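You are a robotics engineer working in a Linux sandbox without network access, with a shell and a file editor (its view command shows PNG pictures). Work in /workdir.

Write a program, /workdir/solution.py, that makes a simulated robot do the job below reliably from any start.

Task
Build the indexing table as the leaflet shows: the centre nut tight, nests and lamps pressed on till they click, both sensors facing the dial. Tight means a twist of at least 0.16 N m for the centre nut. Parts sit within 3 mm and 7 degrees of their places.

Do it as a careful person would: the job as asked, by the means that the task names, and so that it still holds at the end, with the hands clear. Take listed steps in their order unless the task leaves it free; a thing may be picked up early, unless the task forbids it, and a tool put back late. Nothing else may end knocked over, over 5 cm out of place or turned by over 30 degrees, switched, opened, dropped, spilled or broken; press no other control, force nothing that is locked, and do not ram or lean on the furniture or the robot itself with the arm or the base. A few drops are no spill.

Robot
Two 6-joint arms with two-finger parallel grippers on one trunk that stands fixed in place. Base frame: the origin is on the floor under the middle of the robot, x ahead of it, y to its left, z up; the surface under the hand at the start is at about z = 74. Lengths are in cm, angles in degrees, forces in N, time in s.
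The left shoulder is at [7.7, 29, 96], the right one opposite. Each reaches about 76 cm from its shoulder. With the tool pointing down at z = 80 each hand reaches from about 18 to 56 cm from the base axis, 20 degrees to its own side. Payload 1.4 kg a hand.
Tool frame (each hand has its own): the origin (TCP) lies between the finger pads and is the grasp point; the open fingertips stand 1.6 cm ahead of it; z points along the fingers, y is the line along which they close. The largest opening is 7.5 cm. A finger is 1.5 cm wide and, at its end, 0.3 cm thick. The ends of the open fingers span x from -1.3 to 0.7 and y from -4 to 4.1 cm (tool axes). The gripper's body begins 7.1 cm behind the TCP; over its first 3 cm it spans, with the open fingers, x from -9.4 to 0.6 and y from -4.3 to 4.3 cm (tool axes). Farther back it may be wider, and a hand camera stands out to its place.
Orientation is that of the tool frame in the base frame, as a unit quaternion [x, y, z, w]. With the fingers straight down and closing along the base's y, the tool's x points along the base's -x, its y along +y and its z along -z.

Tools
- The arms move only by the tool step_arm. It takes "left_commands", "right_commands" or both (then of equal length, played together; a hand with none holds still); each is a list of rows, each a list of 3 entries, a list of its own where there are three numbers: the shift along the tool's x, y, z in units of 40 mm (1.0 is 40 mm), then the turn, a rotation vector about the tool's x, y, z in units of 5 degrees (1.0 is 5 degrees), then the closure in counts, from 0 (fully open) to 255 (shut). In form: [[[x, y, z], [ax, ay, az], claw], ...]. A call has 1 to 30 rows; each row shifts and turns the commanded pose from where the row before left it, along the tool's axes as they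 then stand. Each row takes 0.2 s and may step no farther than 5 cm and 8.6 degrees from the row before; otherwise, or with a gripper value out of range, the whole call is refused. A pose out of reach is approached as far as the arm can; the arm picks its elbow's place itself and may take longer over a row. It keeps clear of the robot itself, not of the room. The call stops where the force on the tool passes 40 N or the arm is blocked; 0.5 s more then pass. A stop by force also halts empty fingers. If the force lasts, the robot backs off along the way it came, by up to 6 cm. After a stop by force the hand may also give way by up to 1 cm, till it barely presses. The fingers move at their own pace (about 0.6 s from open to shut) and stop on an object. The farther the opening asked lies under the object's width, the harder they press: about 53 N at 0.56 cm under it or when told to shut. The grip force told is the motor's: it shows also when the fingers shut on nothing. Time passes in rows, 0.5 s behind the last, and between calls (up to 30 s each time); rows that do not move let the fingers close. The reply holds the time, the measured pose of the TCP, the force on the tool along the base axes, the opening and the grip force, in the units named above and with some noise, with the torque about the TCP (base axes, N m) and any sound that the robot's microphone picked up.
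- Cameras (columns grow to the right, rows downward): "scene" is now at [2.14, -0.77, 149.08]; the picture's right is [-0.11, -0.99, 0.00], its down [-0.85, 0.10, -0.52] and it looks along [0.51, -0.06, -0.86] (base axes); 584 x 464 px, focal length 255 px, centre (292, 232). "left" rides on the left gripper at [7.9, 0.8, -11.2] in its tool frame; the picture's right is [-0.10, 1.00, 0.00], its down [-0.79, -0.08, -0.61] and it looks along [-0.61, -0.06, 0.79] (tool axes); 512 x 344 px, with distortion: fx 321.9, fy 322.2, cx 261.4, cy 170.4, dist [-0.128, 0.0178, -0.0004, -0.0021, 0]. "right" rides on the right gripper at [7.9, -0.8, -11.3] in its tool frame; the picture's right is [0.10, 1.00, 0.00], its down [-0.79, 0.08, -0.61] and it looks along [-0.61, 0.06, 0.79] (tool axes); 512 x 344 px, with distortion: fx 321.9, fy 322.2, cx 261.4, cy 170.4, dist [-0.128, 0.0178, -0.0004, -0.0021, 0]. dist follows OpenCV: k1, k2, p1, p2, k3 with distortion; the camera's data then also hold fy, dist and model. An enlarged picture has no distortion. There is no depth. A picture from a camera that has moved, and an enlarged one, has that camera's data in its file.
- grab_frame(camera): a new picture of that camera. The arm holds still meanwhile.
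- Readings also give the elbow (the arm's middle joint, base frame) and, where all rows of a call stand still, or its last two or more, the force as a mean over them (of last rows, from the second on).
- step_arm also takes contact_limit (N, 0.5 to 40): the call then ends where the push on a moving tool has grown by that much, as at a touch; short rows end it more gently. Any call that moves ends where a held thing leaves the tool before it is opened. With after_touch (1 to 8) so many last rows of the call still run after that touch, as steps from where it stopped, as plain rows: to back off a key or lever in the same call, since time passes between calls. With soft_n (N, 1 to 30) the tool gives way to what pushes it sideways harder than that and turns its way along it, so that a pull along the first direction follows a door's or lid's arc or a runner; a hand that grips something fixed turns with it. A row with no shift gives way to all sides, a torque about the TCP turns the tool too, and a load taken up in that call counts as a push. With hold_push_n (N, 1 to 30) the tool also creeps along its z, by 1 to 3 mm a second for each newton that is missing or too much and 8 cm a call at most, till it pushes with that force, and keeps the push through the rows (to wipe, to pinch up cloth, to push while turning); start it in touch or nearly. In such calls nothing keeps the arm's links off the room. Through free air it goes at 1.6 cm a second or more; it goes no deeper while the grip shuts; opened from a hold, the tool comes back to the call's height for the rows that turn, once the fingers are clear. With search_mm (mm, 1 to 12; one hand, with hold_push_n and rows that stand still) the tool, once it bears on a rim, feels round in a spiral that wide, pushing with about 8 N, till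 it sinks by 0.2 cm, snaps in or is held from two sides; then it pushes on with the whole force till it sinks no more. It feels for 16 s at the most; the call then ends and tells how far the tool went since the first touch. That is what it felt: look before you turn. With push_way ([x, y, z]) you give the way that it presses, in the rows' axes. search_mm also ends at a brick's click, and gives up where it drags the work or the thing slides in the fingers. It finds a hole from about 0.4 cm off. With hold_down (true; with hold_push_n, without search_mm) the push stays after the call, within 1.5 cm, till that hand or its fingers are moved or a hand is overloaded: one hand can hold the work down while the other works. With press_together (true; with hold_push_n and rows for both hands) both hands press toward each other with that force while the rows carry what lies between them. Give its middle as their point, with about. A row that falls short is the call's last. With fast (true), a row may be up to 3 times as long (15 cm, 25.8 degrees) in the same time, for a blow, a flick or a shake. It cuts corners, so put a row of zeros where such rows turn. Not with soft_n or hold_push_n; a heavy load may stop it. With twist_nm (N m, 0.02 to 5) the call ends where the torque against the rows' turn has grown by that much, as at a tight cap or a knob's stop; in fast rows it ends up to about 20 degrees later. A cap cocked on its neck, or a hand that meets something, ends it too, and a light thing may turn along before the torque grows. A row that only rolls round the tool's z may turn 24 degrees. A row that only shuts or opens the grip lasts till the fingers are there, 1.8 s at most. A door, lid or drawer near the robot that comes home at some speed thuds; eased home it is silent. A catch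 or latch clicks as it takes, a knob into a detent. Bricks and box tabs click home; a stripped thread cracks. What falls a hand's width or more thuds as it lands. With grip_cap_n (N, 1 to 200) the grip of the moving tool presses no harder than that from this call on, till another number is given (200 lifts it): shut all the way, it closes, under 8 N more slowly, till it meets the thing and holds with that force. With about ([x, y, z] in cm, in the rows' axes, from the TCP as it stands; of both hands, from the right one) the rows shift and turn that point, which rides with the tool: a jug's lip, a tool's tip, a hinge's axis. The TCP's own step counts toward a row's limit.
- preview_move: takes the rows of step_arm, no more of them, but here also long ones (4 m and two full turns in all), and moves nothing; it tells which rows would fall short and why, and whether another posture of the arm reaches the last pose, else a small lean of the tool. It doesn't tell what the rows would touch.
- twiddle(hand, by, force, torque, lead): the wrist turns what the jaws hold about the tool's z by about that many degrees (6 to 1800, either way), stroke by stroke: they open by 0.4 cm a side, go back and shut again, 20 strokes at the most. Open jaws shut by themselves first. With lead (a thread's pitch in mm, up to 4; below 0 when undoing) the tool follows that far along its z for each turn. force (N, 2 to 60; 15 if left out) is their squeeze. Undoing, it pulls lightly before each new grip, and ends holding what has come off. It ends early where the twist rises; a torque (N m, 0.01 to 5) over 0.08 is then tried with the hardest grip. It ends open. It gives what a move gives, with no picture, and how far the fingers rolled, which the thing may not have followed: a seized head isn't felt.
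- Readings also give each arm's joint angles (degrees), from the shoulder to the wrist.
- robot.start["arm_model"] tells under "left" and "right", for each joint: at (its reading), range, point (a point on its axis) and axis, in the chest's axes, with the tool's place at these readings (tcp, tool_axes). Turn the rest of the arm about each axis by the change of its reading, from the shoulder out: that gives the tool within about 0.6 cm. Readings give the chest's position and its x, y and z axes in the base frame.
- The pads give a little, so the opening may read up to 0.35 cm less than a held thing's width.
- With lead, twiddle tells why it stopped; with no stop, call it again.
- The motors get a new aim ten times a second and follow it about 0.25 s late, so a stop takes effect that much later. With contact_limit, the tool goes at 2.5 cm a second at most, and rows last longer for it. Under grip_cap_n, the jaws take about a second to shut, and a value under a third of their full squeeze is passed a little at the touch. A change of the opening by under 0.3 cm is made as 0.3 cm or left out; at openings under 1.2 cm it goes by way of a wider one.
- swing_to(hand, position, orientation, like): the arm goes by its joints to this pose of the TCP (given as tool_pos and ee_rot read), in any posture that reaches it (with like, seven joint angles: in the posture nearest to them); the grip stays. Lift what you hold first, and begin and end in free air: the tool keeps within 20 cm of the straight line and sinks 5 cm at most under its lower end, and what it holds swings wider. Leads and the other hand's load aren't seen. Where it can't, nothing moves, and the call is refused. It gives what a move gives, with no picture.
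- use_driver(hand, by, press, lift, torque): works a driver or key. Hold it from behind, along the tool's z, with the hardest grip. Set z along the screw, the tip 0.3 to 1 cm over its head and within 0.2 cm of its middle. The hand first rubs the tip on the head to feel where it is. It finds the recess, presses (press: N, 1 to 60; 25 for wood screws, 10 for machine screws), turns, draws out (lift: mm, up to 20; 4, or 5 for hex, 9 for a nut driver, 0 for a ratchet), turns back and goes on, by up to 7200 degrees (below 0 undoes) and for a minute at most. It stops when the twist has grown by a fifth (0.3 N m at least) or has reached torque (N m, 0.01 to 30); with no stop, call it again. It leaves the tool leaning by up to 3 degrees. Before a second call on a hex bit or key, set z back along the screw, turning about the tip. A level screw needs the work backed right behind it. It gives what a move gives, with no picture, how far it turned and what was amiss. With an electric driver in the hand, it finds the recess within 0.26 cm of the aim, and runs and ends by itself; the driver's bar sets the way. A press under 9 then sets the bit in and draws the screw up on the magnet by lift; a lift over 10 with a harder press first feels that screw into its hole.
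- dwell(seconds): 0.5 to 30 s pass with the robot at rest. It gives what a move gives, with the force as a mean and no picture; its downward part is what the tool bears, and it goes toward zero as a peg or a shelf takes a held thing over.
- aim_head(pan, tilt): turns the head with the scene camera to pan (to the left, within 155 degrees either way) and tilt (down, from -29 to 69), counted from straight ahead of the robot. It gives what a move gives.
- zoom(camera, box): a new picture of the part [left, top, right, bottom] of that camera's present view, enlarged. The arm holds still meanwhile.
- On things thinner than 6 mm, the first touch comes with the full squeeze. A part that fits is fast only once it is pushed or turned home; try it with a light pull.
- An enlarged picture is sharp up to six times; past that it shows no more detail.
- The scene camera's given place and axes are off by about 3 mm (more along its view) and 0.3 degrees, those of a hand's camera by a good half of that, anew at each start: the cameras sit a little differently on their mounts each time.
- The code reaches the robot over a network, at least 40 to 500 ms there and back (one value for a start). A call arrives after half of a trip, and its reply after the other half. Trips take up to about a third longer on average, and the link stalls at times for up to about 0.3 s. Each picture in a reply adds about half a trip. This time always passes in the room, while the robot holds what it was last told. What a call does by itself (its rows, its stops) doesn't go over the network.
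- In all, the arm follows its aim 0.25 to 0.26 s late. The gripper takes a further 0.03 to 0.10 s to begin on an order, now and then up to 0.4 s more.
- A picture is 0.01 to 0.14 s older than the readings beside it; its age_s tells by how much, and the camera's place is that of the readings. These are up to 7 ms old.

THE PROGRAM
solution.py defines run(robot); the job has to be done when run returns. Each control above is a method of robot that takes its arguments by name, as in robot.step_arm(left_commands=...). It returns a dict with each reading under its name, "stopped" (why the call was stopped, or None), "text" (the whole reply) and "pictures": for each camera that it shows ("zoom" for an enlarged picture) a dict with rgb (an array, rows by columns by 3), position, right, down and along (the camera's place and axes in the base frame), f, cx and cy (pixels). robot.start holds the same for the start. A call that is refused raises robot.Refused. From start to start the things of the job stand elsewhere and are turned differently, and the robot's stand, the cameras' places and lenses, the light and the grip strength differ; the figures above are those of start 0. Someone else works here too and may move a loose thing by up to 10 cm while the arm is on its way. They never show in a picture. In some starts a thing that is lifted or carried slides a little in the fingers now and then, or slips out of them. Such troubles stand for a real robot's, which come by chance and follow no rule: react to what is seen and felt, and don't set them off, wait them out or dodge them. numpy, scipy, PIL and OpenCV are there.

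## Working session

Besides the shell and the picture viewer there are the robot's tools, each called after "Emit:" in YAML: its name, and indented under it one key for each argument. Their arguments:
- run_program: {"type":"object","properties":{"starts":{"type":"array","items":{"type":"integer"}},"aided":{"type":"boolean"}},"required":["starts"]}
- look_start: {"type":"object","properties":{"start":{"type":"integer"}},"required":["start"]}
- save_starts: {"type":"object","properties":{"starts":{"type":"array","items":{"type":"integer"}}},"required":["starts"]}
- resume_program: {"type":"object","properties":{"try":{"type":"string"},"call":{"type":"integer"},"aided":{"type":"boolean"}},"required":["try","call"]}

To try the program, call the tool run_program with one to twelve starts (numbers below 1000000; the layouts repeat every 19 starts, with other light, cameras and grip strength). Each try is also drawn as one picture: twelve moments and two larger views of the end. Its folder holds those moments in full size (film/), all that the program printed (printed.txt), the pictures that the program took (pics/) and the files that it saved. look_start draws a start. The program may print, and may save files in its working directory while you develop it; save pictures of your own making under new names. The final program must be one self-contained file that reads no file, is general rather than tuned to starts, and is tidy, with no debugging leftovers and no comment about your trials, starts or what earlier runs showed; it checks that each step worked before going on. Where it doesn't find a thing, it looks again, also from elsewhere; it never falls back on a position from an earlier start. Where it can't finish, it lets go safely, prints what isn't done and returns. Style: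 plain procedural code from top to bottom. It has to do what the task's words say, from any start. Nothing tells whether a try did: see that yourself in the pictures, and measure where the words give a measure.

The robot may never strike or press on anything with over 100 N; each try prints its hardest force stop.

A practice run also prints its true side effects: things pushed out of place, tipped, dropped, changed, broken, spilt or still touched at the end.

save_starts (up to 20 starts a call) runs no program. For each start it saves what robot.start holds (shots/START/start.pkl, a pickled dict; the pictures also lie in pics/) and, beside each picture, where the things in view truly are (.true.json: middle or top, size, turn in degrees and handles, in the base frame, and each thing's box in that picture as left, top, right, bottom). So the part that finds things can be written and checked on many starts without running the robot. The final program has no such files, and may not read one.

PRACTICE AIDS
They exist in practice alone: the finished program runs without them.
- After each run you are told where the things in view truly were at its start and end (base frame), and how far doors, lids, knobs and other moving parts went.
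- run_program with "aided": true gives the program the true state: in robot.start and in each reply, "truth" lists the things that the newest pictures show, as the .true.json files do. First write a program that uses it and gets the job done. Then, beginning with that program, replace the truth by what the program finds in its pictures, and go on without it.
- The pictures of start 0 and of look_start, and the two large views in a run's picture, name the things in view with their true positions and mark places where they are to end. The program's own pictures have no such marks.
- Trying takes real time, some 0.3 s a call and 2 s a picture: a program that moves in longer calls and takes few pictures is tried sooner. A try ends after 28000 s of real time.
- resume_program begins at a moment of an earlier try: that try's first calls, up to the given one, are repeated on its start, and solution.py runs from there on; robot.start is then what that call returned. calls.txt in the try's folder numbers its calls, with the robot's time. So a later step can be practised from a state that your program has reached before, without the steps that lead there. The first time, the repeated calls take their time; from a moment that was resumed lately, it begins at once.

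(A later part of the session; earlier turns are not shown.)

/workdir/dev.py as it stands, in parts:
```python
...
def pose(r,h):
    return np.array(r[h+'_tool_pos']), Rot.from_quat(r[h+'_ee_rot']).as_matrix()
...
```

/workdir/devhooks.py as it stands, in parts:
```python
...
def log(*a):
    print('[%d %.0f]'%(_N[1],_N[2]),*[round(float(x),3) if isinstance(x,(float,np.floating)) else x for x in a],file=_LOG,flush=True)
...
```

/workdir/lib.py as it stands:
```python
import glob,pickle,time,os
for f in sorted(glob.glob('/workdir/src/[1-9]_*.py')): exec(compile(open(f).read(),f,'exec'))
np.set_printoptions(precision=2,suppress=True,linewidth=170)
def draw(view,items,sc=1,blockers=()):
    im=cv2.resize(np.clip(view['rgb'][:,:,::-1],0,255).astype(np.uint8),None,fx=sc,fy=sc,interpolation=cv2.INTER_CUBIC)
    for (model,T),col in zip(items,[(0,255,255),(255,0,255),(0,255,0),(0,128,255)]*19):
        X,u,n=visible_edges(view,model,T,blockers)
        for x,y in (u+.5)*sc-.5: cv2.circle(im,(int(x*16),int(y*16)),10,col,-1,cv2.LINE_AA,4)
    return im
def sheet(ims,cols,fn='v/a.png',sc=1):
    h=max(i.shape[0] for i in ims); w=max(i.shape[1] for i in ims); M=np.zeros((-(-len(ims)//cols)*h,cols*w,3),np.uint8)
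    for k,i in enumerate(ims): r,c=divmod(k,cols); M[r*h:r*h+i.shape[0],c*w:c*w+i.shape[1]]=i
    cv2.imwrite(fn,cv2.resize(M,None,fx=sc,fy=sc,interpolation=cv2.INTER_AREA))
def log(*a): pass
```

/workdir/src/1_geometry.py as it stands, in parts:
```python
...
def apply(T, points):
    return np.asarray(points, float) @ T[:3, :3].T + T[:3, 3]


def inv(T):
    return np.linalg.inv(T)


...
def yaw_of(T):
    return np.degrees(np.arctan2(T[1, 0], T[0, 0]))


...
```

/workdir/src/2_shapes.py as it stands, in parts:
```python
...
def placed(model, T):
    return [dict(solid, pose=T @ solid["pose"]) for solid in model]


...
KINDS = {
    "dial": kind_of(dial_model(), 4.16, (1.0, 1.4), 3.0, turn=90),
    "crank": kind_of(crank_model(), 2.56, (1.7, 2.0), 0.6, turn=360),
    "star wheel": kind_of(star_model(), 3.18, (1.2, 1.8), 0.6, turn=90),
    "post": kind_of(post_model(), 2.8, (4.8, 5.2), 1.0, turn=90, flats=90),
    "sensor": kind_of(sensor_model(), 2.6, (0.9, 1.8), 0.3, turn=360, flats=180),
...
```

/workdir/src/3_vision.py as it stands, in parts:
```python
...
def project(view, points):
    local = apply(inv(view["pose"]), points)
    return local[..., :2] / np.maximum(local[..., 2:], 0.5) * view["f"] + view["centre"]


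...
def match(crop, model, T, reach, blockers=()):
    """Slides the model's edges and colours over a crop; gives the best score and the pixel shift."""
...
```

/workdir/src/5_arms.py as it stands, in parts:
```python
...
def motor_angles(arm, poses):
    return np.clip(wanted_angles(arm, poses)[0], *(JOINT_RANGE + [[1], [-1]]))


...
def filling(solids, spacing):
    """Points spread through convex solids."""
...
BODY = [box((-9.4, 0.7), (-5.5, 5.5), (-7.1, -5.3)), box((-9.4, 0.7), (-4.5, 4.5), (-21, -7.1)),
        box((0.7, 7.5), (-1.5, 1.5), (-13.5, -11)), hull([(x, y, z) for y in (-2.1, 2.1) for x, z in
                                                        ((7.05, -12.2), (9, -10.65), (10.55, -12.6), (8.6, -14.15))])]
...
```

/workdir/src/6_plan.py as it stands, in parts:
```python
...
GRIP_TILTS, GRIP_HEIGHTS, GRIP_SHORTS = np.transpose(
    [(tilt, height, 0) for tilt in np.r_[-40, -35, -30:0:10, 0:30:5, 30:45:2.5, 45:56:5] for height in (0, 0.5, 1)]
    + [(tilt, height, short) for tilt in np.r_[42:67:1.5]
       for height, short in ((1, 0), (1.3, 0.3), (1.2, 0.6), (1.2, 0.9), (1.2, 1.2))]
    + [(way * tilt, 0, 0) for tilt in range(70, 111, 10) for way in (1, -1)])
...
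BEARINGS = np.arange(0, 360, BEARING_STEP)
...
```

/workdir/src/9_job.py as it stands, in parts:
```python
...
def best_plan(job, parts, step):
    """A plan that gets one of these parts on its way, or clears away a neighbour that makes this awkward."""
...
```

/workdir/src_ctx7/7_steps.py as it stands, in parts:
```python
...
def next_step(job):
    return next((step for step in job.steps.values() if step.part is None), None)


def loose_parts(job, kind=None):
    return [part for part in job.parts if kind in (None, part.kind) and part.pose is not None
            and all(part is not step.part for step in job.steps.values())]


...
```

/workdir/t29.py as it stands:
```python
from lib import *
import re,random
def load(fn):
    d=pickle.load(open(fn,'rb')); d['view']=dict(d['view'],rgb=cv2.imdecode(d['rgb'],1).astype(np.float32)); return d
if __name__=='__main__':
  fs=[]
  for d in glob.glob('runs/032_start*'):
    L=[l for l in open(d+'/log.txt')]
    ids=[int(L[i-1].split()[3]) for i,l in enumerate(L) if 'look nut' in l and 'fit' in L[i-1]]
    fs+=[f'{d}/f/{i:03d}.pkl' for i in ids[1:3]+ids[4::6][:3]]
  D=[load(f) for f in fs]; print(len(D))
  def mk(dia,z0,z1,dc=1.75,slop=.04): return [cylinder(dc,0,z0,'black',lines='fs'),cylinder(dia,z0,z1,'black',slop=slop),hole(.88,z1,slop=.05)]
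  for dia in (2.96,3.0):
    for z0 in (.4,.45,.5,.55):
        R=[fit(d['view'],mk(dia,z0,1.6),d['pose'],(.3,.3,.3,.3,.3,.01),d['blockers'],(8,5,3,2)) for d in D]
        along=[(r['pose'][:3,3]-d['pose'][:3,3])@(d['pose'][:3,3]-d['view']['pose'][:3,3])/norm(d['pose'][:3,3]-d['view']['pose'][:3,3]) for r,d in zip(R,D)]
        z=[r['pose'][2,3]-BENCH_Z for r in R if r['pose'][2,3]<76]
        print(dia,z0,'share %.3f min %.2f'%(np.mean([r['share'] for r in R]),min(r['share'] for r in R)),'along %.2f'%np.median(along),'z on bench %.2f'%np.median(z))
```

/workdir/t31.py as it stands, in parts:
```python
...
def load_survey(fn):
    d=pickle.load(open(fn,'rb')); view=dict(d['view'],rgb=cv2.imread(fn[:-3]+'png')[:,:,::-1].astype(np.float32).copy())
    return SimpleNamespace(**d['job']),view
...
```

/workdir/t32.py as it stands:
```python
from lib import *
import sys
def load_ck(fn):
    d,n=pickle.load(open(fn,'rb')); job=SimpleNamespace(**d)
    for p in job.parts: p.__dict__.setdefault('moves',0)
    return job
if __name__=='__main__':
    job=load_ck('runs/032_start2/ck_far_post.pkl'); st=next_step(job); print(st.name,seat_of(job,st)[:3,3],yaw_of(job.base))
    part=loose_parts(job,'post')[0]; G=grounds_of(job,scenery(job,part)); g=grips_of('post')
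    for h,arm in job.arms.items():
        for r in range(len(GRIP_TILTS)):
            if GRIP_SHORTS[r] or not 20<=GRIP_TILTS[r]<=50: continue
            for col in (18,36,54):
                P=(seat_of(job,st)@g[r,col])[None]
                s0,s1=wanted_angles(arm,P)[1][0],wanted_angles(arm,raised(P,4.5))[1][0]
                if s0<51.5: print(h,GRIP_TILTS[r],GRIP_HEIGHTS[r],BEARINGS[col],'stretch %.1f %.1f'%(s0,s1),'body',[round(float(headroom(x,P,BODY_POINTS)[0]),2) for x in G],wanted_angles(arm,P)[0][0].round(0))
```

```bash
cd /workdir && grep -E "CARRY sensor|TROUBLE|SURVEY" runs/033_start47/log.txt | head -12 | cut -c1-170; cat > t35.py <<'E'
from lib import *
from t32 import load_ck
job=load_ck('runs/033_start47/ck_left_sensor.pkl'); st=next_step(job); print(job.base[:3,3],yaw_of(job.base))
plan=best_plan(job,loose_parts(job,'sensor'),st); print(plan.cost,plan.choice,GRIP_TILTS[plan.choice[1]],BEARINGS[plan.choice[2]])
P=plan.part.pose@plan.grip; print(P.round(2)); arm=plan.arm
q=motor_angles(arm,[P])[0]; print(q)
for nm in ('green workpiece','far sensor','blue workpiece','left post'):
    p=job.steps[nm].part; pts=filling(placed(KINDS[p.kind].model[:1],p.pose),.3); L=apply(inv(P),pts)
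    d=[float(((L@s['planes'][:,:3].T+s['planes'][:,3]).max(1)).min()) for s in BODY]
    print(nm,np.round(d,2),'tool coords',L.min(0),L.max(0))
E
python3 t35.py
```

```text
[25 10] SURVEY []
[777 1195] TROUBLE far post it slipped out of the fingers
[790 1203] SURVEY [('post', array([50.01, 21.36, 75.44]), True)]
[904 1435] CARRY sensor -> far sensor left tilt 40.0 short 0.0 cost 3.419 from [62.54 44.69 74.  ] lean 0
[932 1483] CARRY sensor -> (array([38., 54.]), 0) left tilt 52.5 short 0.3 cost 10.767 from [68.19  0.44 74.  ] lean 0
[960 1523] CARRY sensor -> left sensor left tilt 15.0 short 0.0 cost 0.835 from [38.21 54.25 74.  ] lean 0
[1048 1656] SURVEY [('post', None, True), ('sensor', None, False)]
[1054 1739] TROUBLE left post it isn't where it was
[1067 1745] SURVEY [('post', None, True)]
[1070 1816] TROUBLE left post no hand gets at it
[1082 1834] SURVEY [('post', None, True)]
[1085 1905] TROUBLE left post no hand gets at it
[46.08 -2.92 76.6 ] 0.2273373215351314
10.766666431780784 ('left', np.int64(96), np.int64(35)) 52.5 175
[[-0.57  0.35  0.74 67.13]
 [ 0.21  0.94 -0.28  0.83]
 [-0.79  0.   -0.61 77.66]
 [ 0.    0.    0.    1.  ]]
[-26.28  77.82  38.49  13.35  -4.42  -2.73]
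green workpiece [5.41 2.89 5.89 5.29] tool coords [  1.41 -10.4  -16.35] [  5.14  -7.39 -12.51]
far sensor [2.38 1.34 4.34 4.29] tool coords [ -1.43  -9.11 -13.56] [ 2.66 -5.84 -9.37]
blue workpiece [10.93  4.94  4.53  3.24] tool coords [  5.64  -7.38 -21.86] [  9.36  -4.38 -18.03]
left post [10.01  7.45  3.6   3.57] tool coords [  8.15  -3.6  -21.78] [ 15.15  -0.17 -15.3 ]
```

```bash
cd /workdir && grep -E "^\[(931|935|955|977|984|1004|1012) .*fit" runs/033_start47/log.txt | cut -c1-80; python3 - <<'E'
import cv2,re,numpy as np
L=[l for l in open('runs/033_start47/log.txt') if re.match(r'\[(931|935|977|984|1004|1012) .* fit ',l)]
seen={}
for l in L: seen.setdefault(l.split()[0],int(l.split()[3]))
ims=[cv2.imread('runs/033_start47/f/%03d.jpg'%i) for i in seen.values()]
while len(ims)<6: ims.append(np.zeros_like(ims[0]))
cv2.imwrite('v/a.png',np.vstack([np.hstack(ims[:3]),np.hstack(ims[3:6])]))
print(cv2.imread('runs/033_start47/film/07_1576s.png').shape)
E
```

```text
[931 1483]    fit 489 model share 0.76 n 289 [ 0.    0.02 -0.08 -0.    0.09 -0.2
[931 1483]    fit 490 post share 0.95 n 104 [-0.01  0.02 -0.01 -0.02  0.01 -0.22
[935 1491]    fit 492 sensor share 0.88 n 171 [-0.13  0.1  -0.29  0.04 -0.07 -0.
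[935 1491]    fit 493 sensor share 0.88 n 171 [-0.15  0.01 -0.07  0.04 -0.07 -0.
[935 1491]    fit 494 sensor share 0.89 n 171 [-0.01  0.   -0.01  0.04 -0.06  0.
[935 1491]    fit 495 sensor share 0.89 n 171 [-0.01  0.   -0.01  0.04 -0.06  0.
[955 1515]    fit 504 sensor share 0.74 n 128 [ 0.03  0.01  0.06 -0.01  0.06 -0.
[955 1515]    fit 505 sensor share 0.76 n 127 [ 0.14  0.01  0.09 -0.02 -1.56  0.
[977 1550]    fit 520 model share 0.86 n 802 [ 0.03  0.02 -0.03 -0.24 -0.03 -0. 
[977 1550]    fit 521 post share 0.86 n 105 [-0.01  0.   -0.   -0.   -0.01  0.11
[984 1562]    fit 522 model share 0.83 n 1075 [-0.02 -0.07  0.01 -0.1   0.05 -0.
[984 1562]    fit 523 post share 0.86 n 206 [ 0.01  0.   -0.   -0.03  0.01 -0.06
[1004 1599]    fit 539 model share 0.85 n 259 [-0.08 -0.16 -0.2   0.15  0.24  0.
[1012 1612]    fit 540 model share 0.88 n 391 [-0.02 -0.27 -0.24 -0.13  0.35  0.
(400, 640, 3)
```

View /workdir/v/a.png

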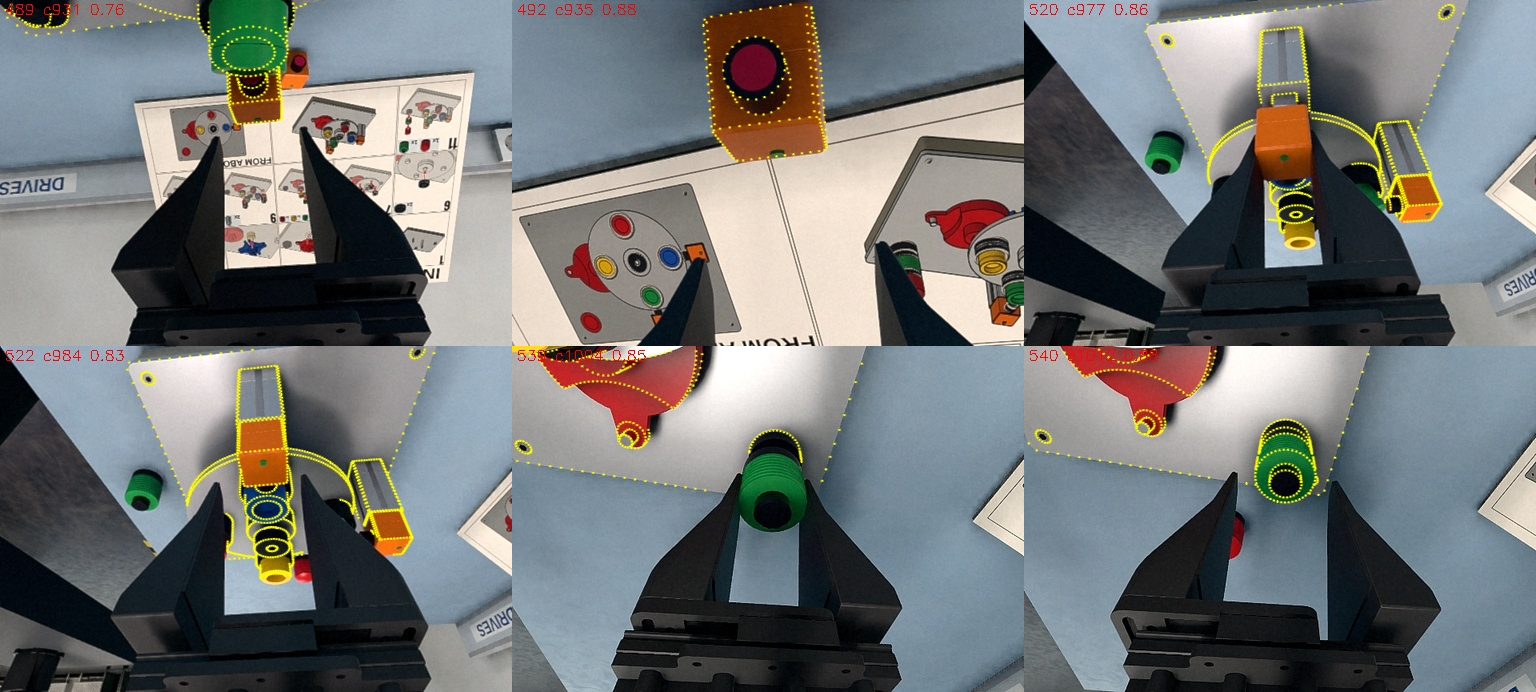

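```bash
cd /workdir && awk -F'[][ ]' '$2>=904 && $2<=932' runs/033_start47/log.txt | cut -c1-130 | grep -vE "sensor share"; cat > t34.py <<'E'
from lib import *
from t29 import load
import re
L=[l for l in open('runs/033_start47/log.txt') if re.match(r'\[(9[0-3]\d|83\d) .* fit \d+ model',l)]
ims=[]
for l in L:
    i=int(l.split()[3]); d=load('runs/033_start47/f/%03d.pkl'%i); print(l[:60])
    v=dict(d['view']); v['rgb']=v['rgb'].copy()
    ims.append(draw(v,[],2)[0:330,300:720])
sheet(ims,3)
E
python3 t34.py
```

```text
[904 1435]    fit 472 post share 0.85 n 142 [ 0.01  0.01 -0.01 -0.04  0.52  0.3 ]
[904 1435]   SEATED left post [ 0.01  0.01 -0.01 -0.04  0.52  0.3 ] 0.845 142
[904 1435] checkpoint far_sensor call 904
[904 1435] CARRY sensor -> far sensor left tilt 40.0 short 0.0 cost 3.419 from [62.54 44.69 74.  ] lean 0
[907 1449]   look sensor 1.051 0.846 [ 0.15  0.01 -0.43 -0.09 -0.1   0.7 ]
[909 1450]   look sensor 1.009 0.812 [ 0.04  0.   -0.43 -0.13 -0.24  0.1 ]
[919 1460]   look sensor 0.943 0.779 [ 0.04 -0.02 -0.35 -0.14 -0.29  0.08]
[919 1460]   grip miss [ 0.02 -0.09 -0.12]
[920 1461]   gap 2.52
[920 1461]   turn cost 2.112
[923 1470]   hold [-0.01  0.02 -0.01 -0.01  0.08 -0.  ] 0.836 loose [ 0.11 -0.02  0.06  0.04  0.84 -0.  ] 0.821 
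[924 1470]    fit 487 model share 0.67 n 203 [-0.01  0.18 -0.11 -0.06  0.2  -0.14]
[924 1470]    fit 488 post share 0.63 n 19 [ 0.01  0.01 -0.01 -0.    0.   -0.11]
[924 1470]   carrier far post [ 0.01  0.01 -0.01 -0.    0.   -0.11] 0.632 19 yaw -0.146
[925 1474]   hover 0 [-0.04  0.16  2.01  0.2   0.09 -0.04]
[926 1477]   sink 0.4 [ 0.21  0.02  0.15 -0.19 -0.66 -0.04]
[927 1479]   sink -0.2 [ 0.06  0.1   0.12  0.11 -0.08 -0.15]
[927 1479]   HOME far sensor 0 [ 0.06  0.1   0.12  0.11 -0.08 -0.15]
[931 1483]    fit 489 model share 0.76 n 289 [ 0.    0.02 -0.08 -0.    0.09 -0.23]
[931 1483]    fit 490 post share 0.95 n 104 [-0.01  0.02 -0.01 -0.02  0.01 -0.22]
[931 1483]   carrier far post [-0.01  0.02 -0.01 -0.02  0.01 -0.22] 0.952 104 yaw -0.37
[932 1483]   SEATED far sensor [-0.06 -0.02 -0.09  0.08  0.56  0.3 ] 0.939 98
[932 1483] checkpoint left_sensor call 932
[932 1483] CARRY sensor -> (array([38., 54.]), 0) left tilt 52.5 short 0.3 cost 10.767 from [68.19  0.44 74.  ] lean 0
[830 1300]    fit 425 model share 0.60 n 314 [-0.05  0.02  0
[839 1318]    fit 426 model share 0.61 n 331 [ 0.03  0.   -0
[903 1435]    fit 471 model share 0.83 n 965 [ 0.02  0.05 -0
[924 1470]    fit 487 model share 0.67 n 203 [-0.01  0.18 -0
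[931 1483]    fit 489 model share 0.76 n 289 [ 0.    0.02 -0
```

View /workdir/v/a.png

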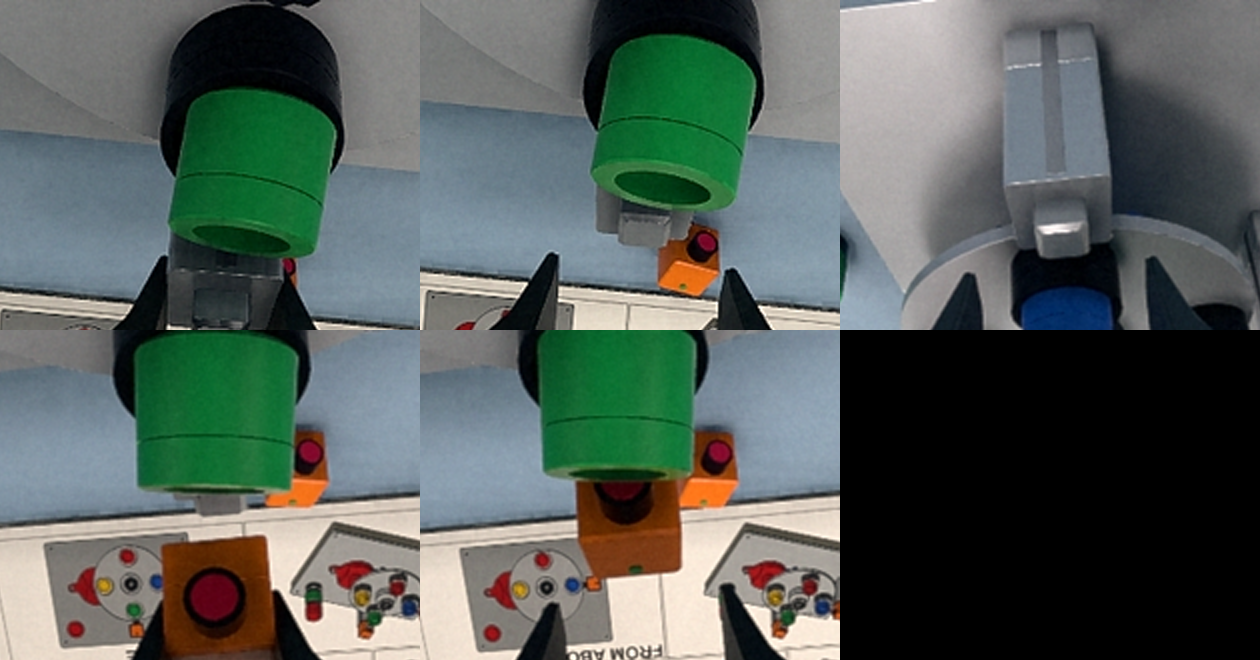

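```bash
cd /workdir && grep -E "still green|SEATED .*workpiece|HOME .*workpiece|CARRY .*(workpiece|post)|TROUBLE" runs/033_start47/log.txt | head -24 | cut -c1-170; python3 - <<'E'
import cv2,numpy as np
im=cv2.imread('/workdir/runs/033_start47/survey790.png'); print(im.shape)
from lib import *
from t31 import load_survey
job,view=load_survey('runs/033_start47/survey790.pkl'); u=project(view,apply(job.base,(2,6,5))).astype(int)
cv2.imwrite('v/a.png',cv2.resize(im[u[1]-130:u[1]+130,u[0]-260:u[0]+200],None,fx=2,fy=2))
E
```

```text
[656 1006] CARRY blue workpiece -> blue workpiece right tilt -10.0 short 0.0 cost 0.341 from [ 39.53 -35.73  74.  ] lean 0
[675 1041]   HOME blue workpiece 0 [ 0.07 -0.2  -0.32 -0.42 -0.23  0.06]
[680 1044]   SEATED blue workpiece [ 0.    0.01 -0.07 -0.31  0.12  0.  ] 1.0 86
[680 1044] CARRY green workpiece -> green workpiece right tilt 25.0 short 0.0 cost 1.217 from [ 34.06 -10.03  74.  ] lean 0
[696 1072]   HOME green workpiece 0 [ 0.12 -0.04 -0.26 -0.1  -0.24 -0.03]
[702 1079]   SEATED green workpiece [ 0.03  0.01 -0.05 -0.14  0.14 -0.  ] 1.0 86
[702 1079] CARRY yellow workpiece -> yellow workpiece right tilt 0.0 short 0.0 cost 0.0 from [ 41.36 -49.22  74.  ] lean 0
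[723 1113]   HOME yellow workpiece 0 [-0.   -0.07 -0.25 -0.25 -0.15  0.1 ]
[729 1120]   SEATED yellow workpiece [-0.   -0.02  0.   -0.03 -0.14 -0.  ] 1.0 86
[729 1120] CARRY red workpiece -> red workpiece right tilt 0.0 short 0.0 cost 0.0 from [ 32.58 -39.81  74.  ] lean 0
[746 1152]   HOME red workpiece 0 [ 0.14  0.04 -0.26 -0.09 -0.32 -0.2 ]
[751 1156]   SEATED red workpiece [ 0.03  0.   -0.04 -0.04 -0.11  0.  ] 1.0 86
[751 1156] CARRY post -> far post right tilt 32.5 short 0.0 cost 3.041 from [40.64 20.07 74.  ] lean 0
[777 1195] TROUBLE far post it slipped out of the fingers
[790 1203]   still green workpiece 0.898
[790 1203] CARRY post -> (array([32.,  3.]), 0) left tilt 0.0 short 0.0 cost 3.889 from [42.94 43.37 74.  ] lean 0
[814 1264] CARRY post -> far post right tilt 25.0 short 0.0 cost 2.499 from [31.92  2.99 74.  ] lean 0
[840 1318] CARRY post -> (array([46. , 26.4]), 90) left tilt 90.0 short 0.0 cost 10.433 from [50.01 21.36 75.44] lean 90
[863 1364] CARRY post -> (array([32.,  3.]), 0) left tilt 55.0 short 0.0 cost 7.443 from [45.97 26.47 75.17] lean 90
[879 1397] CARRY post -> left post left tilt 25.0 short 0.0 cost 0.617 from [32.49  2.45 74.  ] lean 0
[1048 1656]   still green workpiece 0.16
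[1051 1726] CARRY post -> (array([ 38. , -57.6]), 90) right tilt -80.0 short 0.0 cost 14.012 from [ 39.12 -20.27  75.54] lean 90
[1054 1739] TROUBLE left post it isn't where it was
[1067 1745]   still green workpiece 0.084
(656, 2124, 3)
```

View /workdir/v/a.png

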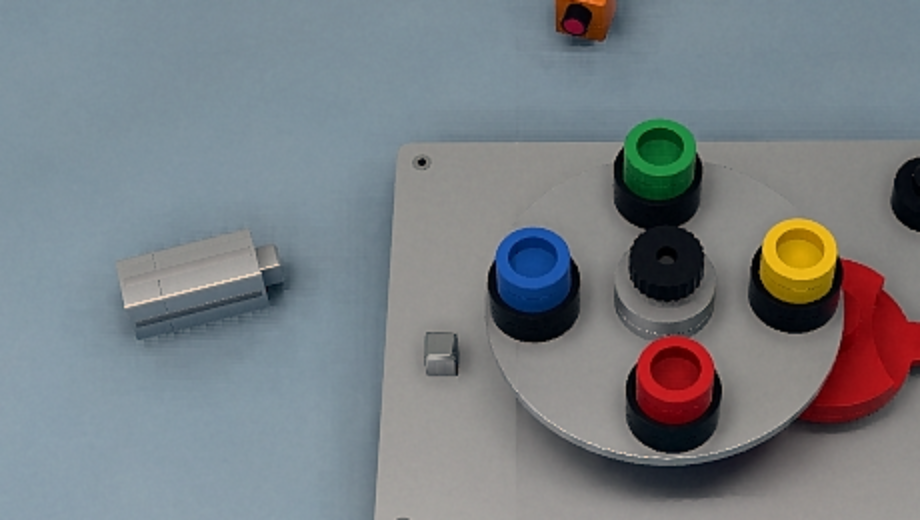

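```bash
cd /workdir && awk -F'[][ ]' '$2>=814 && $2<=840' runs/033_start47/log.txt | cut -c1-170 | grep -vE "fit .* post share"; grep -h "SLID" runs/03[0-3]_start*/log.txt | cut -c1-160
```

```text
[814 1264] CARRY post -> far post right tilt 25.0 short 0.0 cost 2.499 from [31.92  2.99 74.  ] lean 0
[818 1284]   look post 0.698 0.838 [ 0.23 -0.46  0.16 -0.19 -0.02 -0.58]
[820 1286]   look post 0.597 0.832 [ 0.23 -0.02  0.14 -0.   -0.22  0.56]
[825 1291]   look post 0.598 0.815 [ 0.18 -0.04  0.15 -0.03 -0.2   0.44]
[825 1291]   grip miss [-0.04  0.09 -0.05]
[826 1292]   gap 2.74
[826 1292]   turn cost 2.202
[829 1300]   hold [-0.    0.05  0.01 -0.04 -0.2   0.  ] 0.572 loose [0.05 0.3  0.19 0.06 0.01 0.  ] 0.673 
[830 1300]    fit 425 model share 0.60 n 314 [-0.05  0.02  0.07  0.1   0.16 -0.05]
[831 1304]   hover 0 [-0.02  0.01  1.87  0.09  0.1   0.11]
[832 1306]   sink 0.9 [ 0.05 -0.07  1.2  -0.31 -0.25 -0.06]
[833 1310]   hover 1 [-0.06  0.03  2.04  0.11  0.12  0.03]
[834 1312]   sink 0.9 [-0.12 -0.15  0.56 -0.13  0.35 -0.1 ]
[835 1314]   sink -0.2 [-0.15 -0.11 -0.42 -0.05  0.4  -0.1 ]
[835 1314]   HOME far post 1 [-0.15 -0.11 -0.42 -0.05  0.4  -0.1 ]
[839 1318]    fit 426 model share 0.61 n 331 [ 0.03  0.   -0.03  0.03 -0.03 -0.14]
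[840 1318]   SEATED far post [-0.01  0.03 -0.07 -0.19 -0.29 -0.04] 0.98 49
[840 1318] checkpoint left_post call 840
[840 1318] CARRY post -> (array([46. , 26.4]), 90) left tilt 90.0 short 0.0 cost 10.433 from [50.01 21.36 75.44] lean 90
[744 1438]   hold [-0.02 -0.01 -0.03  0.02 -0.09  0.  ] 0.594 loose [-0.03  0.03 -0.22  0.02  1.08  0.  ] 0.875 SLID
[771 1479]   hold [-0.02 -0.05  0.01 -0.01  0.02  0.  ] 0.591 loose [0.12 0.05 0.06 0.05 0.55 0.01] 0.89 SLID
[794 1516]   hold [ 0.01 -0.02 -0.    0.01 -0.01  0.  ] 0.544 loose [-0.15  0.04 -0.34  0.01  4.79 -0.  ] 0.832 SLID
[842 1601]   hold [-0.    0.05 -0.01  0.01  0.01 -0.  ] 0.828 loose [ 0.07 -0.04 -0.02 -2.76 -0.73 -0.  ] 0.982 SLID
[943 2202]   hold [ 0.    0.01  0.03  0.01  0.1  -0.  ] 0.397 loose [ 0.15  0.04 -0.19  0.   -0.03  0.  ] 0.733 SLID
[1012 2338]   hold [-0.    0.05  0.01  0.    0.   -0.  ] 0.616 loose [-0.02  0.09  0.03  0.04  0.05 -0.01] 0.78 SLID
[572 1078]   hold [ 0.   -0.03  0.   -0.    0.01  0.  ] 0.193 loose [ 0.14 -0.23  0.02 -0.72 -0.38  0.  ] 1.0 SLID
[817 1459]   hold [ 0.01  0.05  0.02  0.01 -0.01 -0.  ] 0.814 loose [ 0.07 -0.01  0.03 -2.57 -1.79 -0.  ] 0.945 SLID
[56 94]   hold [ 0.01 -0.02 -0.02 -0.01  0.01  0.  ] 0.464 loose [ 0.03 -0.01  0.28 -0.14  0.36  0.  ] 1.0 SLID
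[111 203]   hold [ 0.01  0.01  0.   -0.    0.05  0.  ] 0.5 loose [ 0.05 -0.02  0.21 -0.01  1.44 -0.  ] 1.0 SLID
[410 886]   hold [ 0.03 -0.02  0.02 -0.   -0.03 -0.  ] 0.415 loose [ 0.1   0.09 -0.01  0.18 -0.38  0.  ] 1.0 SLID
[565 1188]   hold [-0.01  0.03 -0.01 -0.08  0.06  0.  ] 0.68 loose [0.04 0.16 0.07 0.92 0.08 0.  ] 0.805 SLID
[529 1054]   hold [0.   0.01 0.01 0.01 0.05 0.  ] 0.5 loose [-0.11  0.06 -0.08  0.04  0.46  0.  ] 1.0 SLID
[834 1603]   hold [ 0.03  0.01  0.02  0.01 -0.02  0.  ] 0.61 loose [  0.57  -0.14   0.01  -2.77 -10.38  -0.  ] 0.886 SLID
[244 379]   hold [-0.    0.01  0.   -0.   -0.01  0.  ] 0.278 loose [-0.1   0.03  0.38  0.07  0.31 -0.  ] 0.776 SLID
[752 1346]   hold [ 0.    0.04  0.02 -0.01 -0.01 -0.  ] 0.806 loose [-0.01  0.04  0.05  0.67 -2.54 -0.  ] 0.938 SLID
[59 94]   hold [-0.01  0.03 -0.02 -0.   -0.08 -0.  ] 0.627 loose [ 0.09  0.06  0.15  0.06 -0.36  0.  ] 0.808 SLID
[199 334]   hold [-0.01  0.02 -0.02  0.06 -0.36 -1.46] 0.56 loose [ 0.02 -0.04 -0.02 -2.36  0.59 -5.06] 0.813 SLID
[405 962]   hold [ 0.   -0.01  0.   -0.   -0.    0.  ] 0.302 loose [  0.18  -0.03   0.21  -2.72 -10.12   0.  ] 1.0 SLID
[679 1443]   hold [-0.01 -0.   -0.    0.01 -0.01  0.  ] 0.372 loose [0.15 0.03 0.18 0.02 0.35 0.  ] 0.975 SLID
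[754 1566]   hold [ 0.    0.03  0.01 -0.03 -0.01 -0.  ] 0.601 loose [-0.06 -0.14  0.12  1.05 -0.01  0.  ] 0.76 SLID
[804 1648]   hold [-0.01 -0.01 -0.02  0.01 -0.04  0.  ] 0.643 loose [ 0.05 -0.    0.18  0.03  0.82  0.  ] 0.832 SLID
[421 729]   hold [ 0.02  0.    0.03  0.   -0.11 -0.  ] 0.694 loose [-0.04  0.01  0.17 -0.05  0.19 -0.  ] 0.957 SLID
[534 922]   hold [-0.01 -0.01 -0.01  0.01 -0.12 -0.  ] 0.617 loose [-0.19 -0.08  0.05 -0.33  1.8   0.  ] 0.857 SLID
[606 1047]   hold [ 0.   -0.01  0.01 -0.01 -0.04  0.  ] 0.81 loose [-0.   -0.03  0.02  0.07 -0.07  0.  ] 0.957 SLID
[662 1127]   hold [-0.01 -0.01  0.01  0.01  0.16  0.  ] 0.793 loose [-0.07 -0.12  0.04 -0.82  0.55  0.  ] 0.915 SLID
[785 1463]   hold [ 0.   -0.02  0.   -0.    0.01  0.  ] 0.793 loose [-0.02 -0.02  0.01 -2.59 -0.46 -0.  ] 0.929 SLID
[57 101]   hold [ 0.01  0.04  0.07 -0.01 -0.09  0.  ] 0.868 loose [-0.02  0.14  0.11  0.39  0.46 -0.  ] 1.0 SLID
[647 991]   hold [ 0.01 -0.01  0.02 -0.    0.13  0.  ] 0.602 loose [-0.37 -0.16  0.14 -1.44  4.    0.  ] 0.795 SLID
[741 1188]   hold [-0.   -0.    0.01 -0.   -0.   -0.  ] 0.714 loose [ 0.01 -0.01  0.04 -2.31 -1.62 -0.  ] 0.906 SLID
[590 893]   hold [-0.    0.01 -0.   -0.    0.09 -0.  ] 0.719 loose [-0.17  0.11  0.11  1.24  2.21 -0.  ] 0.877 SLID
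[674 1028]   hold [-0.02  0.03 -0.02 -0.01  0.   -0.  ] 0.769 loose [-0.05  0.03  0.    0.69 -2.6  -0.  ] 0.952 SLID
[881 1263]   hold [-0.02 -0.01 -0.01  0.01 -0.01 -0.  ] 0.646 loose [-0.13  0.   -0.13  0.04  0.26 -0.  ] 0.86 SLID
[538 928]   hold [ 0.01  0.02  0.   -0.   -0.01 -0.  ] 0.264 loose [ 0.08 -0.07  0.21  2.18  2.54  0.  ] 0.729 SLID
[785 1348]   hold [ 0.01 -0.02 -0.01  0.01 -0.05  0.  ] 0.594 loose [-0.07  0.04 -0.22  0.04  1.96  0.  ] 0.906 SLID
[817 1400]   hold [-0.   -0.01  0.    0.01 -0.01  0.  ] 0.442 loose [-0.12 -0.01  0.2   0.06  8.02  0.  ] 0.656 SLID
[844 1440]   hold [-0.06 -0.01 -0.04  0.   -0.02 -0.  ] 0.49 loose [-0.2  -0.02  0.07  0.    0.35  0.01] 0.77 SLID
[901 1529]   hold [-0.    0.05 -0.01  0.02 -0.02  0.  ] 0.667 loose [-0.05  0.06 -0.03  3.12 -0.51  0.  ] 0.894 SLID
[146 260]   hold [-0.01  0.02 -0.    0.    0.1   0.45] 0.295 loose [ -0.16  -0.27   0.03   0.16   0.15 -10.84] 0.844 SLID
[182 322]   hold [-0.08 -0.01 -0.08 -0.05 -0.51 -0.1 ] 0.477 loose [-0.   -0.   -0.35  0.11  0.37 -0.11] 0.83 SLID
[608 1004]   hold [-0.    0.   -0.01  0.01  0.12 -0.  ] 0.481 loose [ 0.04 -0.12 -0.03  0.71  0.84  0.  ] 0.863 SLID
[74 108]   hold [ 0.   -0.02  0.    0.01  0.05  0.  ] 0.741 loose [ 0.21  0.01  0.01 -0.29  1.46 -0.  ] 0.947 SLID
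[508 824]   hold [0.05 0.03 0.07 0.01 0.01 0.  ] 0.646 loose [ 0.08 -0.15  0.01 -0.09  0.01  0.  ] 1.0 SLID
[1081 1702]   hold [ 0.01  0.05  0.01 -0.06 -0.03  0.  ] 0.647 loose [ 0.    0.08  0.04 -0.12 -0.07  0.01] 0.779 SLID
[2430 3655]   hold [-0.    0.07 -0.   -0.01 -0.03 -0.01] 0.607 loose [ 0.1   0.09  0.05  0.03 -0.06 -0.  ] 0.812 SLID
[439 834]   hold [ 0.01 -0.01  0.02 -0.   -0.06  0.  ] 0.608 loose [ 0.1  -0.13  0.06 -0.07 -0.11 -0.  ] 1.0 SLID
[796 1473]   hold [-0.    0.03 -0.    0.   -0.07  0.  ] 0.783 loose [ 0.04  0.08  0.06  2.07 -2.45 -0.  ] 0.97 SLID
[600 1166]   hold [-0.    0.   -0.01  0.   -0.13 -0.  ] 0.411 loose [ 0.28 -0.04  0.07 -0.15 -0.46  0.  ] 1.0 SLID
[240 425]   hold [-0.   -0.01 -0.02  0.01  0.    0.  ] 0.56 loose [ 0.03 -0.02  0.09  0.   -0.   -0.  ] 0.76 SLID
[966 1624]   hold [ 0.03  0.01 -0.    0.   -0.06  0.  ] 0.757 loose [ 0.11  0.05 -0.03  0.93 -3.44  0.  ] 0.947 SLID
[647 913]   hold [-0.01  0.01 -0.01  0.    0.01  0.  ] 0.318 loose [ 0.11  0.12 -0.01 -0.28  0.81  0.  ] 1.0 SLID
[1040 1489]   hold [-0.    0.01 -0.01  0.   -0.02  0.  ] 0.712 loose [-0.02  0.04 -0.02  3.38  0.6  -0.  ] 0.955 SLID
[178 356]   hold [-0.01 -0.01 -0.07  0.03  0.28 -0.72] 0.691 loose [ 0.01 -0.01 -0.11 -0.01 -0.1  -5.83] 0.819 SLID
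[189 388]   hold [-0.01 -0.01 -0.03 -0.01  0.28 -0.43] 0.664 loose [-0.01  0.01 -0.05  0.06  0.08 -4.53] 0.809 SLID
[535 1090]   hold [ 0.01  0.03  0.02 -0.02  0.13  0.  ] 0.792 loose [ 0.01  0.03 -0.01 -0.28  1.31  0.  ] 0.917 SLID
[801 1500]   hold [ 0.01 -0.01  0.02  0.02  0.23 -0.01] 0.71 loose [-0.08 -0.01  0.11  0.04  0.86 -0.  ] 0.853 SLID
[820 1431]   hold [-0.    0.    0.01 -0.02  0.02 -0.  ] 0.706 loose [-0.01 -0.01  0.14 -0.55 -3.11  0.  ] 0.882 SLID
[67 102]   hold [ 0.01 -0.    0.04 -0.02 -0.01  0.  ] 0.519 loose [ 0.27  0.03  0.   -0.    0.2  -0.  ] 0.83 SLID
[865 1480]   hold [-0.   -0.01  0.01  0.    0.03  0.  ] 0.348 loose [-0.76 -0.03  0.33 -0.03  3.48 -0.  ] 0.857 SLID
[73 140]   hold [-0.    0.02 -0.02 -0.02 -0.09  0.  ] 0.398 loose [ 0.19  0.14  0.15  0.64 -1.44  0.  ] 0.669 SLID
[554 1078]   hold [-0.01 -0.01 -0.01 -0.   -0.01  0.  ] 0.462 loose [ 0.18 -0.08  0.21  0.02  0.09  0.  ] 1.0 SLID
[780 1539]   hold [-0.01 -0.01 -0.02  0.   -0.12  0.  ] 0.563 loose [ 0.   -0.02 -0.26  0.05 -0.19 -0.  ] 0.864 SLID
[558 1008]   hold [-0.    0.   -0.01  0.   -0.04  0.  ] 0.31 loose [-0.14  0.09 -0.08  0.05  0.65  0.  ] 1.0 SLID
[857 1494]   hold [-0.01  0.06  0.01  0.02  0.04  0.  ] 0.721 loose [-0.05  0.05  0.04  1.25 -2.69 -0.  ] 0.866 SLID
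[494 997]   hold [-0.07 -0.02 -0.04 -0.    0.06 -0.  ] 0.683 loose [-0.13  0.07  0.04 -0.09 -0.1   0.  ] 1.0 SLID
[583 1201]   hold [-0.01  0.01 -0.   -0.01  0.11 -0.  ] 0.792 loose [-0.01  0.01 -0.03 -0.29  1.44  0.  ] 0.917 SLID
[623 1238]   hold [ 0.04 -0.    0.03 -0.   -0.01  0.  ] 0.333 loose [-0.08 -0.04  0.1  -0.79  0.54 -0.  ] 1.0 SLID
[720 1426]   hold [ 0.01 -0.02  0.01 -0.   -0.03  0.  ] 0.62 loose [-0.   -0.03  0.06 -0.21  2.12  0.  ] 0.84 SLID
[1076 2068]   hold [ 0.02  0.03  0.03  0.02  0.01 -0.01] 0.683 loose [-0.21  0.03  0.29  0.03 15.85  0.  ] 0.87 SLID
[1190 2338]   hold [-0.    0.    0.    0.    0.05  0.  ] 0.5 loose [  0.34   0.    -0.25   0.   -16.84   0.01] 0.636 SLID
[1286 2552]   hold [-0.01 -0.   -0.01  0.02 -0.04 -0.  ] 0.514 loose [-0.19 -0.   -0.35 -0.01  7.47  0.  ] 0.713 SLID
[1348 2675]   hold [-0.    0.    0.01  0.01  0.04  0.  ] 0.554 loose [ 0.08  0.    0.13 -0.02 -6.37  0.  ] 0.73 SLID
[680 1104]   hold [ 0.01  0.   -0.    0.   -0.02  0.  ] 0.496 loose [ 0.04 -0.   -0.26  0.02  0.68 -0.  ] 0.84 SLID
[783 1252]   hold [ 0.01  0.03  0.    0.01 -0.03  0.  ] 0.692 loose [-0.04  0.02  0.03  3.36  0.92  0.  ] 0.97 SLID
[68 132]   hold [-0.06 -0.01 -0.07 -0.    0.01 -0.  ] 0.629 loose [ 0.06 -0.12 -0.01  1.77  0.84 -0.  ] 0.986 SLID
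[522 1023]   hold [-0.  0. -0.  0.  0. -0.] 0.267 loose [ 0.11 -0.03  0.15 -0.38 -0.36  0.  ] 1.0 SLID
[601 1176]   hold [ 0.    0.08  0.02  0.02  0.12 -0.  ] 0.844 loose [-0.12 -0.05  0.07 -1.35  0.73  0.  ] 0.978 SLID
[648 1270]   hold [-0.03  0.03 -0.01 -0.02  0.02  0.  ] 0.519 loose [-0.07 -0.13 -0.05 -2.2  -0.16 -0.  ] 0.91 SLID
[864 1722]   hold [-0.    0.05  0.01  0.02  0.06 -0.  ] 0.676 loose [ 0.03  0.07 -0.17  0.02 -1.47  0.  ] 0.957 SLID
[241 402]   hold [-0.   -0.   -0.01 -0.   -0.02 -0.  ] 0.436 loose [ 0.27 -0.11  0.13 -0.05 -0.11  0.  ] 0.933 SLID
[809 1256]   hold [ 0.02 -0.    0.   -0.02 -0.17  0.  ] 0.694 loose [-0.01 -0.17 -0.31 -1.57  0.03 -0.  ] 0.876 SLID
[1271 2436]   hold [-0.   -0.02  0.   -0.    0.    0.  ] 0.505 loose [ 0.03 -0.02 -0.25 -0.04 -0.24  0.01] 0.798 SLID
[69 112]   hold [-0.    0.01 -0.    0.    0.    0.  ] 0.544 loose [-0.03  0.03 -0.27  1.24  0.85 -0.  ] 1.0 SLID
[744 1294]   hold [-0.01 -0.01  0.02  0.07  0.12 -0.01] 0.692 loose [-0.13  0.01  0.05  0.22  0.37 -0.01] 0.825 SLID
[766 1337]   hold [ 0.01 -0.02 -0.01 -0.02 -0.02  0.  ] 0.587 loose [-0.05  0.02 -0.21  0.02  2.43 -0.  ] 0.885 SLID
[846 1463]   hold [ 0.01  0.    0.   -0.01 -0.04 -0.  ] 0.739 loose [-0.03  0.17  0.05  3.85  0.66 -0.  ] 0.942 SLID
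```

```bash
cd /workdir; for s in 16 35; do echo == $s; grep -E "CARRY nest|TROUBLE|REPLAN|grip miss|look nest| gap [0-9.]+$|SURVEY \[\(|step_arm" runs/033_start$s/log.txt | awk '/CARRY nest.*short 0.[1-9]|CARRY nest.*short 1/{p=1} /CARRY nest.*short 0.0/{p=0} p' | cut -c1-175 | head -24; done
```

```text
== 16
[570 989] CARRY nest -> (array([37.,  0.]), 0) right tilt 58.5 short 0.3 cost 28.114 from [70.84 -0.54 74.  ] lean 0
[574 1032]   look nest 1.034 0.913 [ 0.12 -0.53 -0.15 -0.11  0.01 -0.  ]
[576 1034]   look nest 1.039 0.981 [-0.07  0.28 -0.01 -0.25  0.01  0.  ]
[590 1049]   grip miss [-0.07  0.02 -0.05]
[591 1050]   gap 0.0
[591 1050] TROUBLE nest for red the jaws missed it
[604 1059] SURVEY [('nest', array([72.06,  0.78, 74.  ]), False)]
[604 1059] TROUBLE nest for red no hand gets at it
[616 1093] TROUBLE nest for red no hand gets at it
[628 1127] TROUBLE nest for red no hand gets at it
[640 1161] TROUBLE nest for red no hand gets at it
[652 1195] TROUBLE nest for red no hand gets at it
[664 1228] TROUBLE nest for red no hand gets at it
== 35
[49 85] CARRY nest -> (array([35.,  6.]), 0) right tilt 58.5 short 0.3 cost 28.15 from [69.3  -0.64 74.  ] lean 0
[52 122]   look nest 1.069 0.884 [ 0.05 -0.39 -0.44 -0.09  0.09 -0.  ]
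[54 125]   look nest 1.126 0.971 [ 0.04  0.37 -0.34 -0.2   0.01  0.  ]
[66 141]   look nest 1.094 1.0 [ 0.07  0.44 -0.36 -0.16  0.01  0.  ]
[66 141]   grip miss [-0.21 -0.03 -0.02]
[67 144]   gap 0.0
[67 144] TROUBLE tall bush the jaws missed it
[80 154] SURVEY [('nest', array([72.53,  2.77, 74.  ]), False)]
[90 205]   grip miss [-0.05  0.05 -0.04]
[91 208]   gap 2.62
[119 268]   grip miss [-0.02 -0.01  0.05]
[120 270]   gap 2.68
[151 325]   grip miss [-0.07 -0.08 -0.09]
[152 327]   gap 2.45
[180 381]   grip miss [-0.11  0.02 -0.08]
[181 384]   gap 3.06
[208 436]   grip miss [0.   0.   0.06]
[209 439]   gap 4.12
[238 490]   grip miss [0.12 0.06 0.08]
[239 493]   gap 2.83
[254 530]   grip miss [0.02 0.07 0.08]
[255 533]   gap 2.83
[263 549]   grip miss [0.07 0.04 0.05]
[264 552]   gap 2.83
```

```bash
cd /workdir && awk -F'[][ ]' '$2>=570 && $2<=591' runs/033_start16/log.txt | cut -c1-150; python3 - <<'E'
import cv2,re,numpy as np
ims=[]
for s,calls in ((16,(574,576,590)),(35,(52,54,66))):
    for c in calls:
        L=[l for l in open(f'runs/033_start{s}/log.txt') if re.match(r'\[%d .* fit '%c,l)]
        ims.append(cv2.imread(f'runs/033_start{s}/f/%03d.jpg'%int(L[-1].split()[3])))
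cv2.imwrite('v/a.png',np.vstack([np.hstack(ims[:3]),np.hstack(ims[3:6])]))
E
```

```text
[570 989]    fit 279 nest share 0.96 n 46 [ 0.01 -0.02 -0.02 -0.02 -0.08 -0.  ]
[570 989]   SEATED nest for yellow [ 0.01 -0.02 -0.02 -0.02 -0.08 -0.  ] 0.957 46
[570 989] checkpoint nest_for_red call 570
[570 989] CARRY nest -> (array([37.,  0.]), 0) right tilt 58.5 short 0.3 cost 28.114 from [70.84 -0.54 74.  ] lean 0
[574 1032]    fit 280 nest share 0.42 n 69 [ 0.02 -0.04 -0.14 -0.    0.    0.  ]
[574 1032]    fit 281 nest share 0.91 n 69 [-0.26 -0.22  0.16 -0.05  0.   -0.  ]
[574 1032]    fit 282 nest share 0.91 n 69 [-0.01 -0.01  0.   -0.05  0.01 -0.  ]
[574 1032]    fit 283 nest share 0.91 n 69 [-0.01 -0.01  0.07 -0.05  0.01 -0.  ]
[574 1032]   look nest 1.034 0.913 [ 0.12 -0.53 -0.15 -0.11  0.01 -0.  ]
[576 1034]    fit 284 nest share 1.00 n 52 [-0.07  0.29  0.13 -0.08  0.    0.  ]
[576 1034]    fit 285 nest share 1.00 n 52 [ 0.12  0.13  0.04 -0.08  0.01  0.  ]
[576 1034]    fit 286 nest share 0.98 n 53 [ 0.   -0.   -0.   -0.07 -0.    0.  ]
[576 1034]    fit 287 nest share 0.98 n 53 [ 0.   -0.   -0.   -0.07 -0.    0.  ]
[576 1034]   look nest 1.039 0.981 [-0.07  0.28 -0.01 -0.25  0.01  0.  ]
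[590 1049]   grip miss [-0.07  0.02 -0.05]
[591 1050]   gap 0.0
[591 1050] TROUBLE nest for red the jaws missed itTraceback (most recent call last):
  File "<stdin>", line 6, in <module>
IndexError: list index out of range
```

View /workdir/v/a.png

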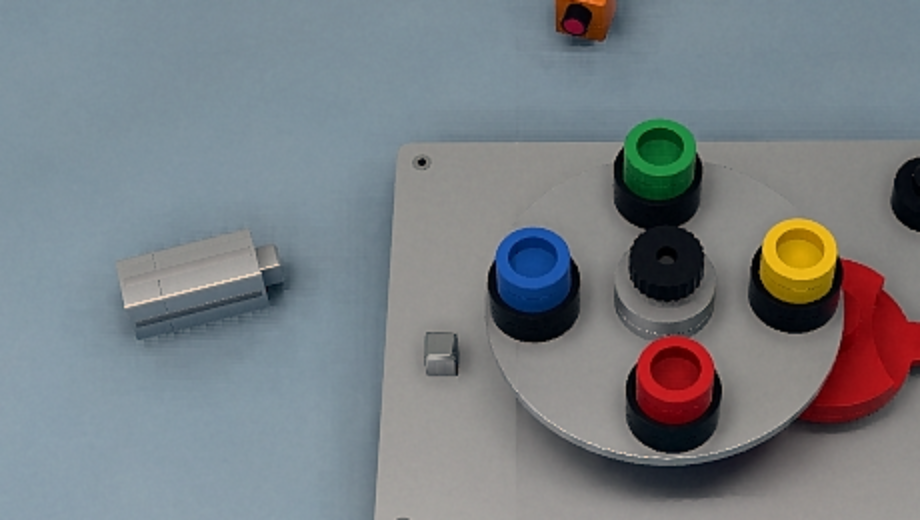

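```bash
cd /workdir && ls runs/033_start16/pics | wc -l; ls runs/033_start16/pics | head -3; python3 - <<'E'
import cv2,re,numpy as np,glob
ims=[]
for s,calls in ((16,(574,576,590)),(35,(52,54,66))):
    C=[l.split() for l in open(f'runs/033_start{s}/calls.txt')]
    pics=sorted(glob.glob(f'runs/033_start{s}/pics/*.png'))
    for c in calls:
        L=[l for l in open(f'runs/033_start{s}/log.txt') if re.match(r'\[%d .* fit '%c,l)]
        if L: ims.append(cv2.imread(f'runs/033_start{s}/f/%03d.jpg'%int(L[-1].split()[3])))
        else: ims.append(cv2.resize(cv2.imread(f'runs/033_start{s}/s_trouble591.jpg'),(512,344)))
cv2.imwrite('v/a.png',np.vstack([np.hstack(ims[:3]),np.hstack(ims[3:6])]))
E
```

```text
380
000_left.json
000_left.png
000_right.jsonTraceback (most recent call last):
  File "<stdin>", line 10, in <module>
    return _nx.concatenate(arrs, 1, dtype=dtype, casting=casting)
           ~~~~~~~~~~~~~~~^^^^^^^^^^^^^^^^^^^^^^^^^^^^^^^^^^^^^^^
ValueError: all the input array dimensions except for the concatenation axis must match exactly, but along dimension 0, the array at index 0 has size 346 and the array at index 2 has size 344
```

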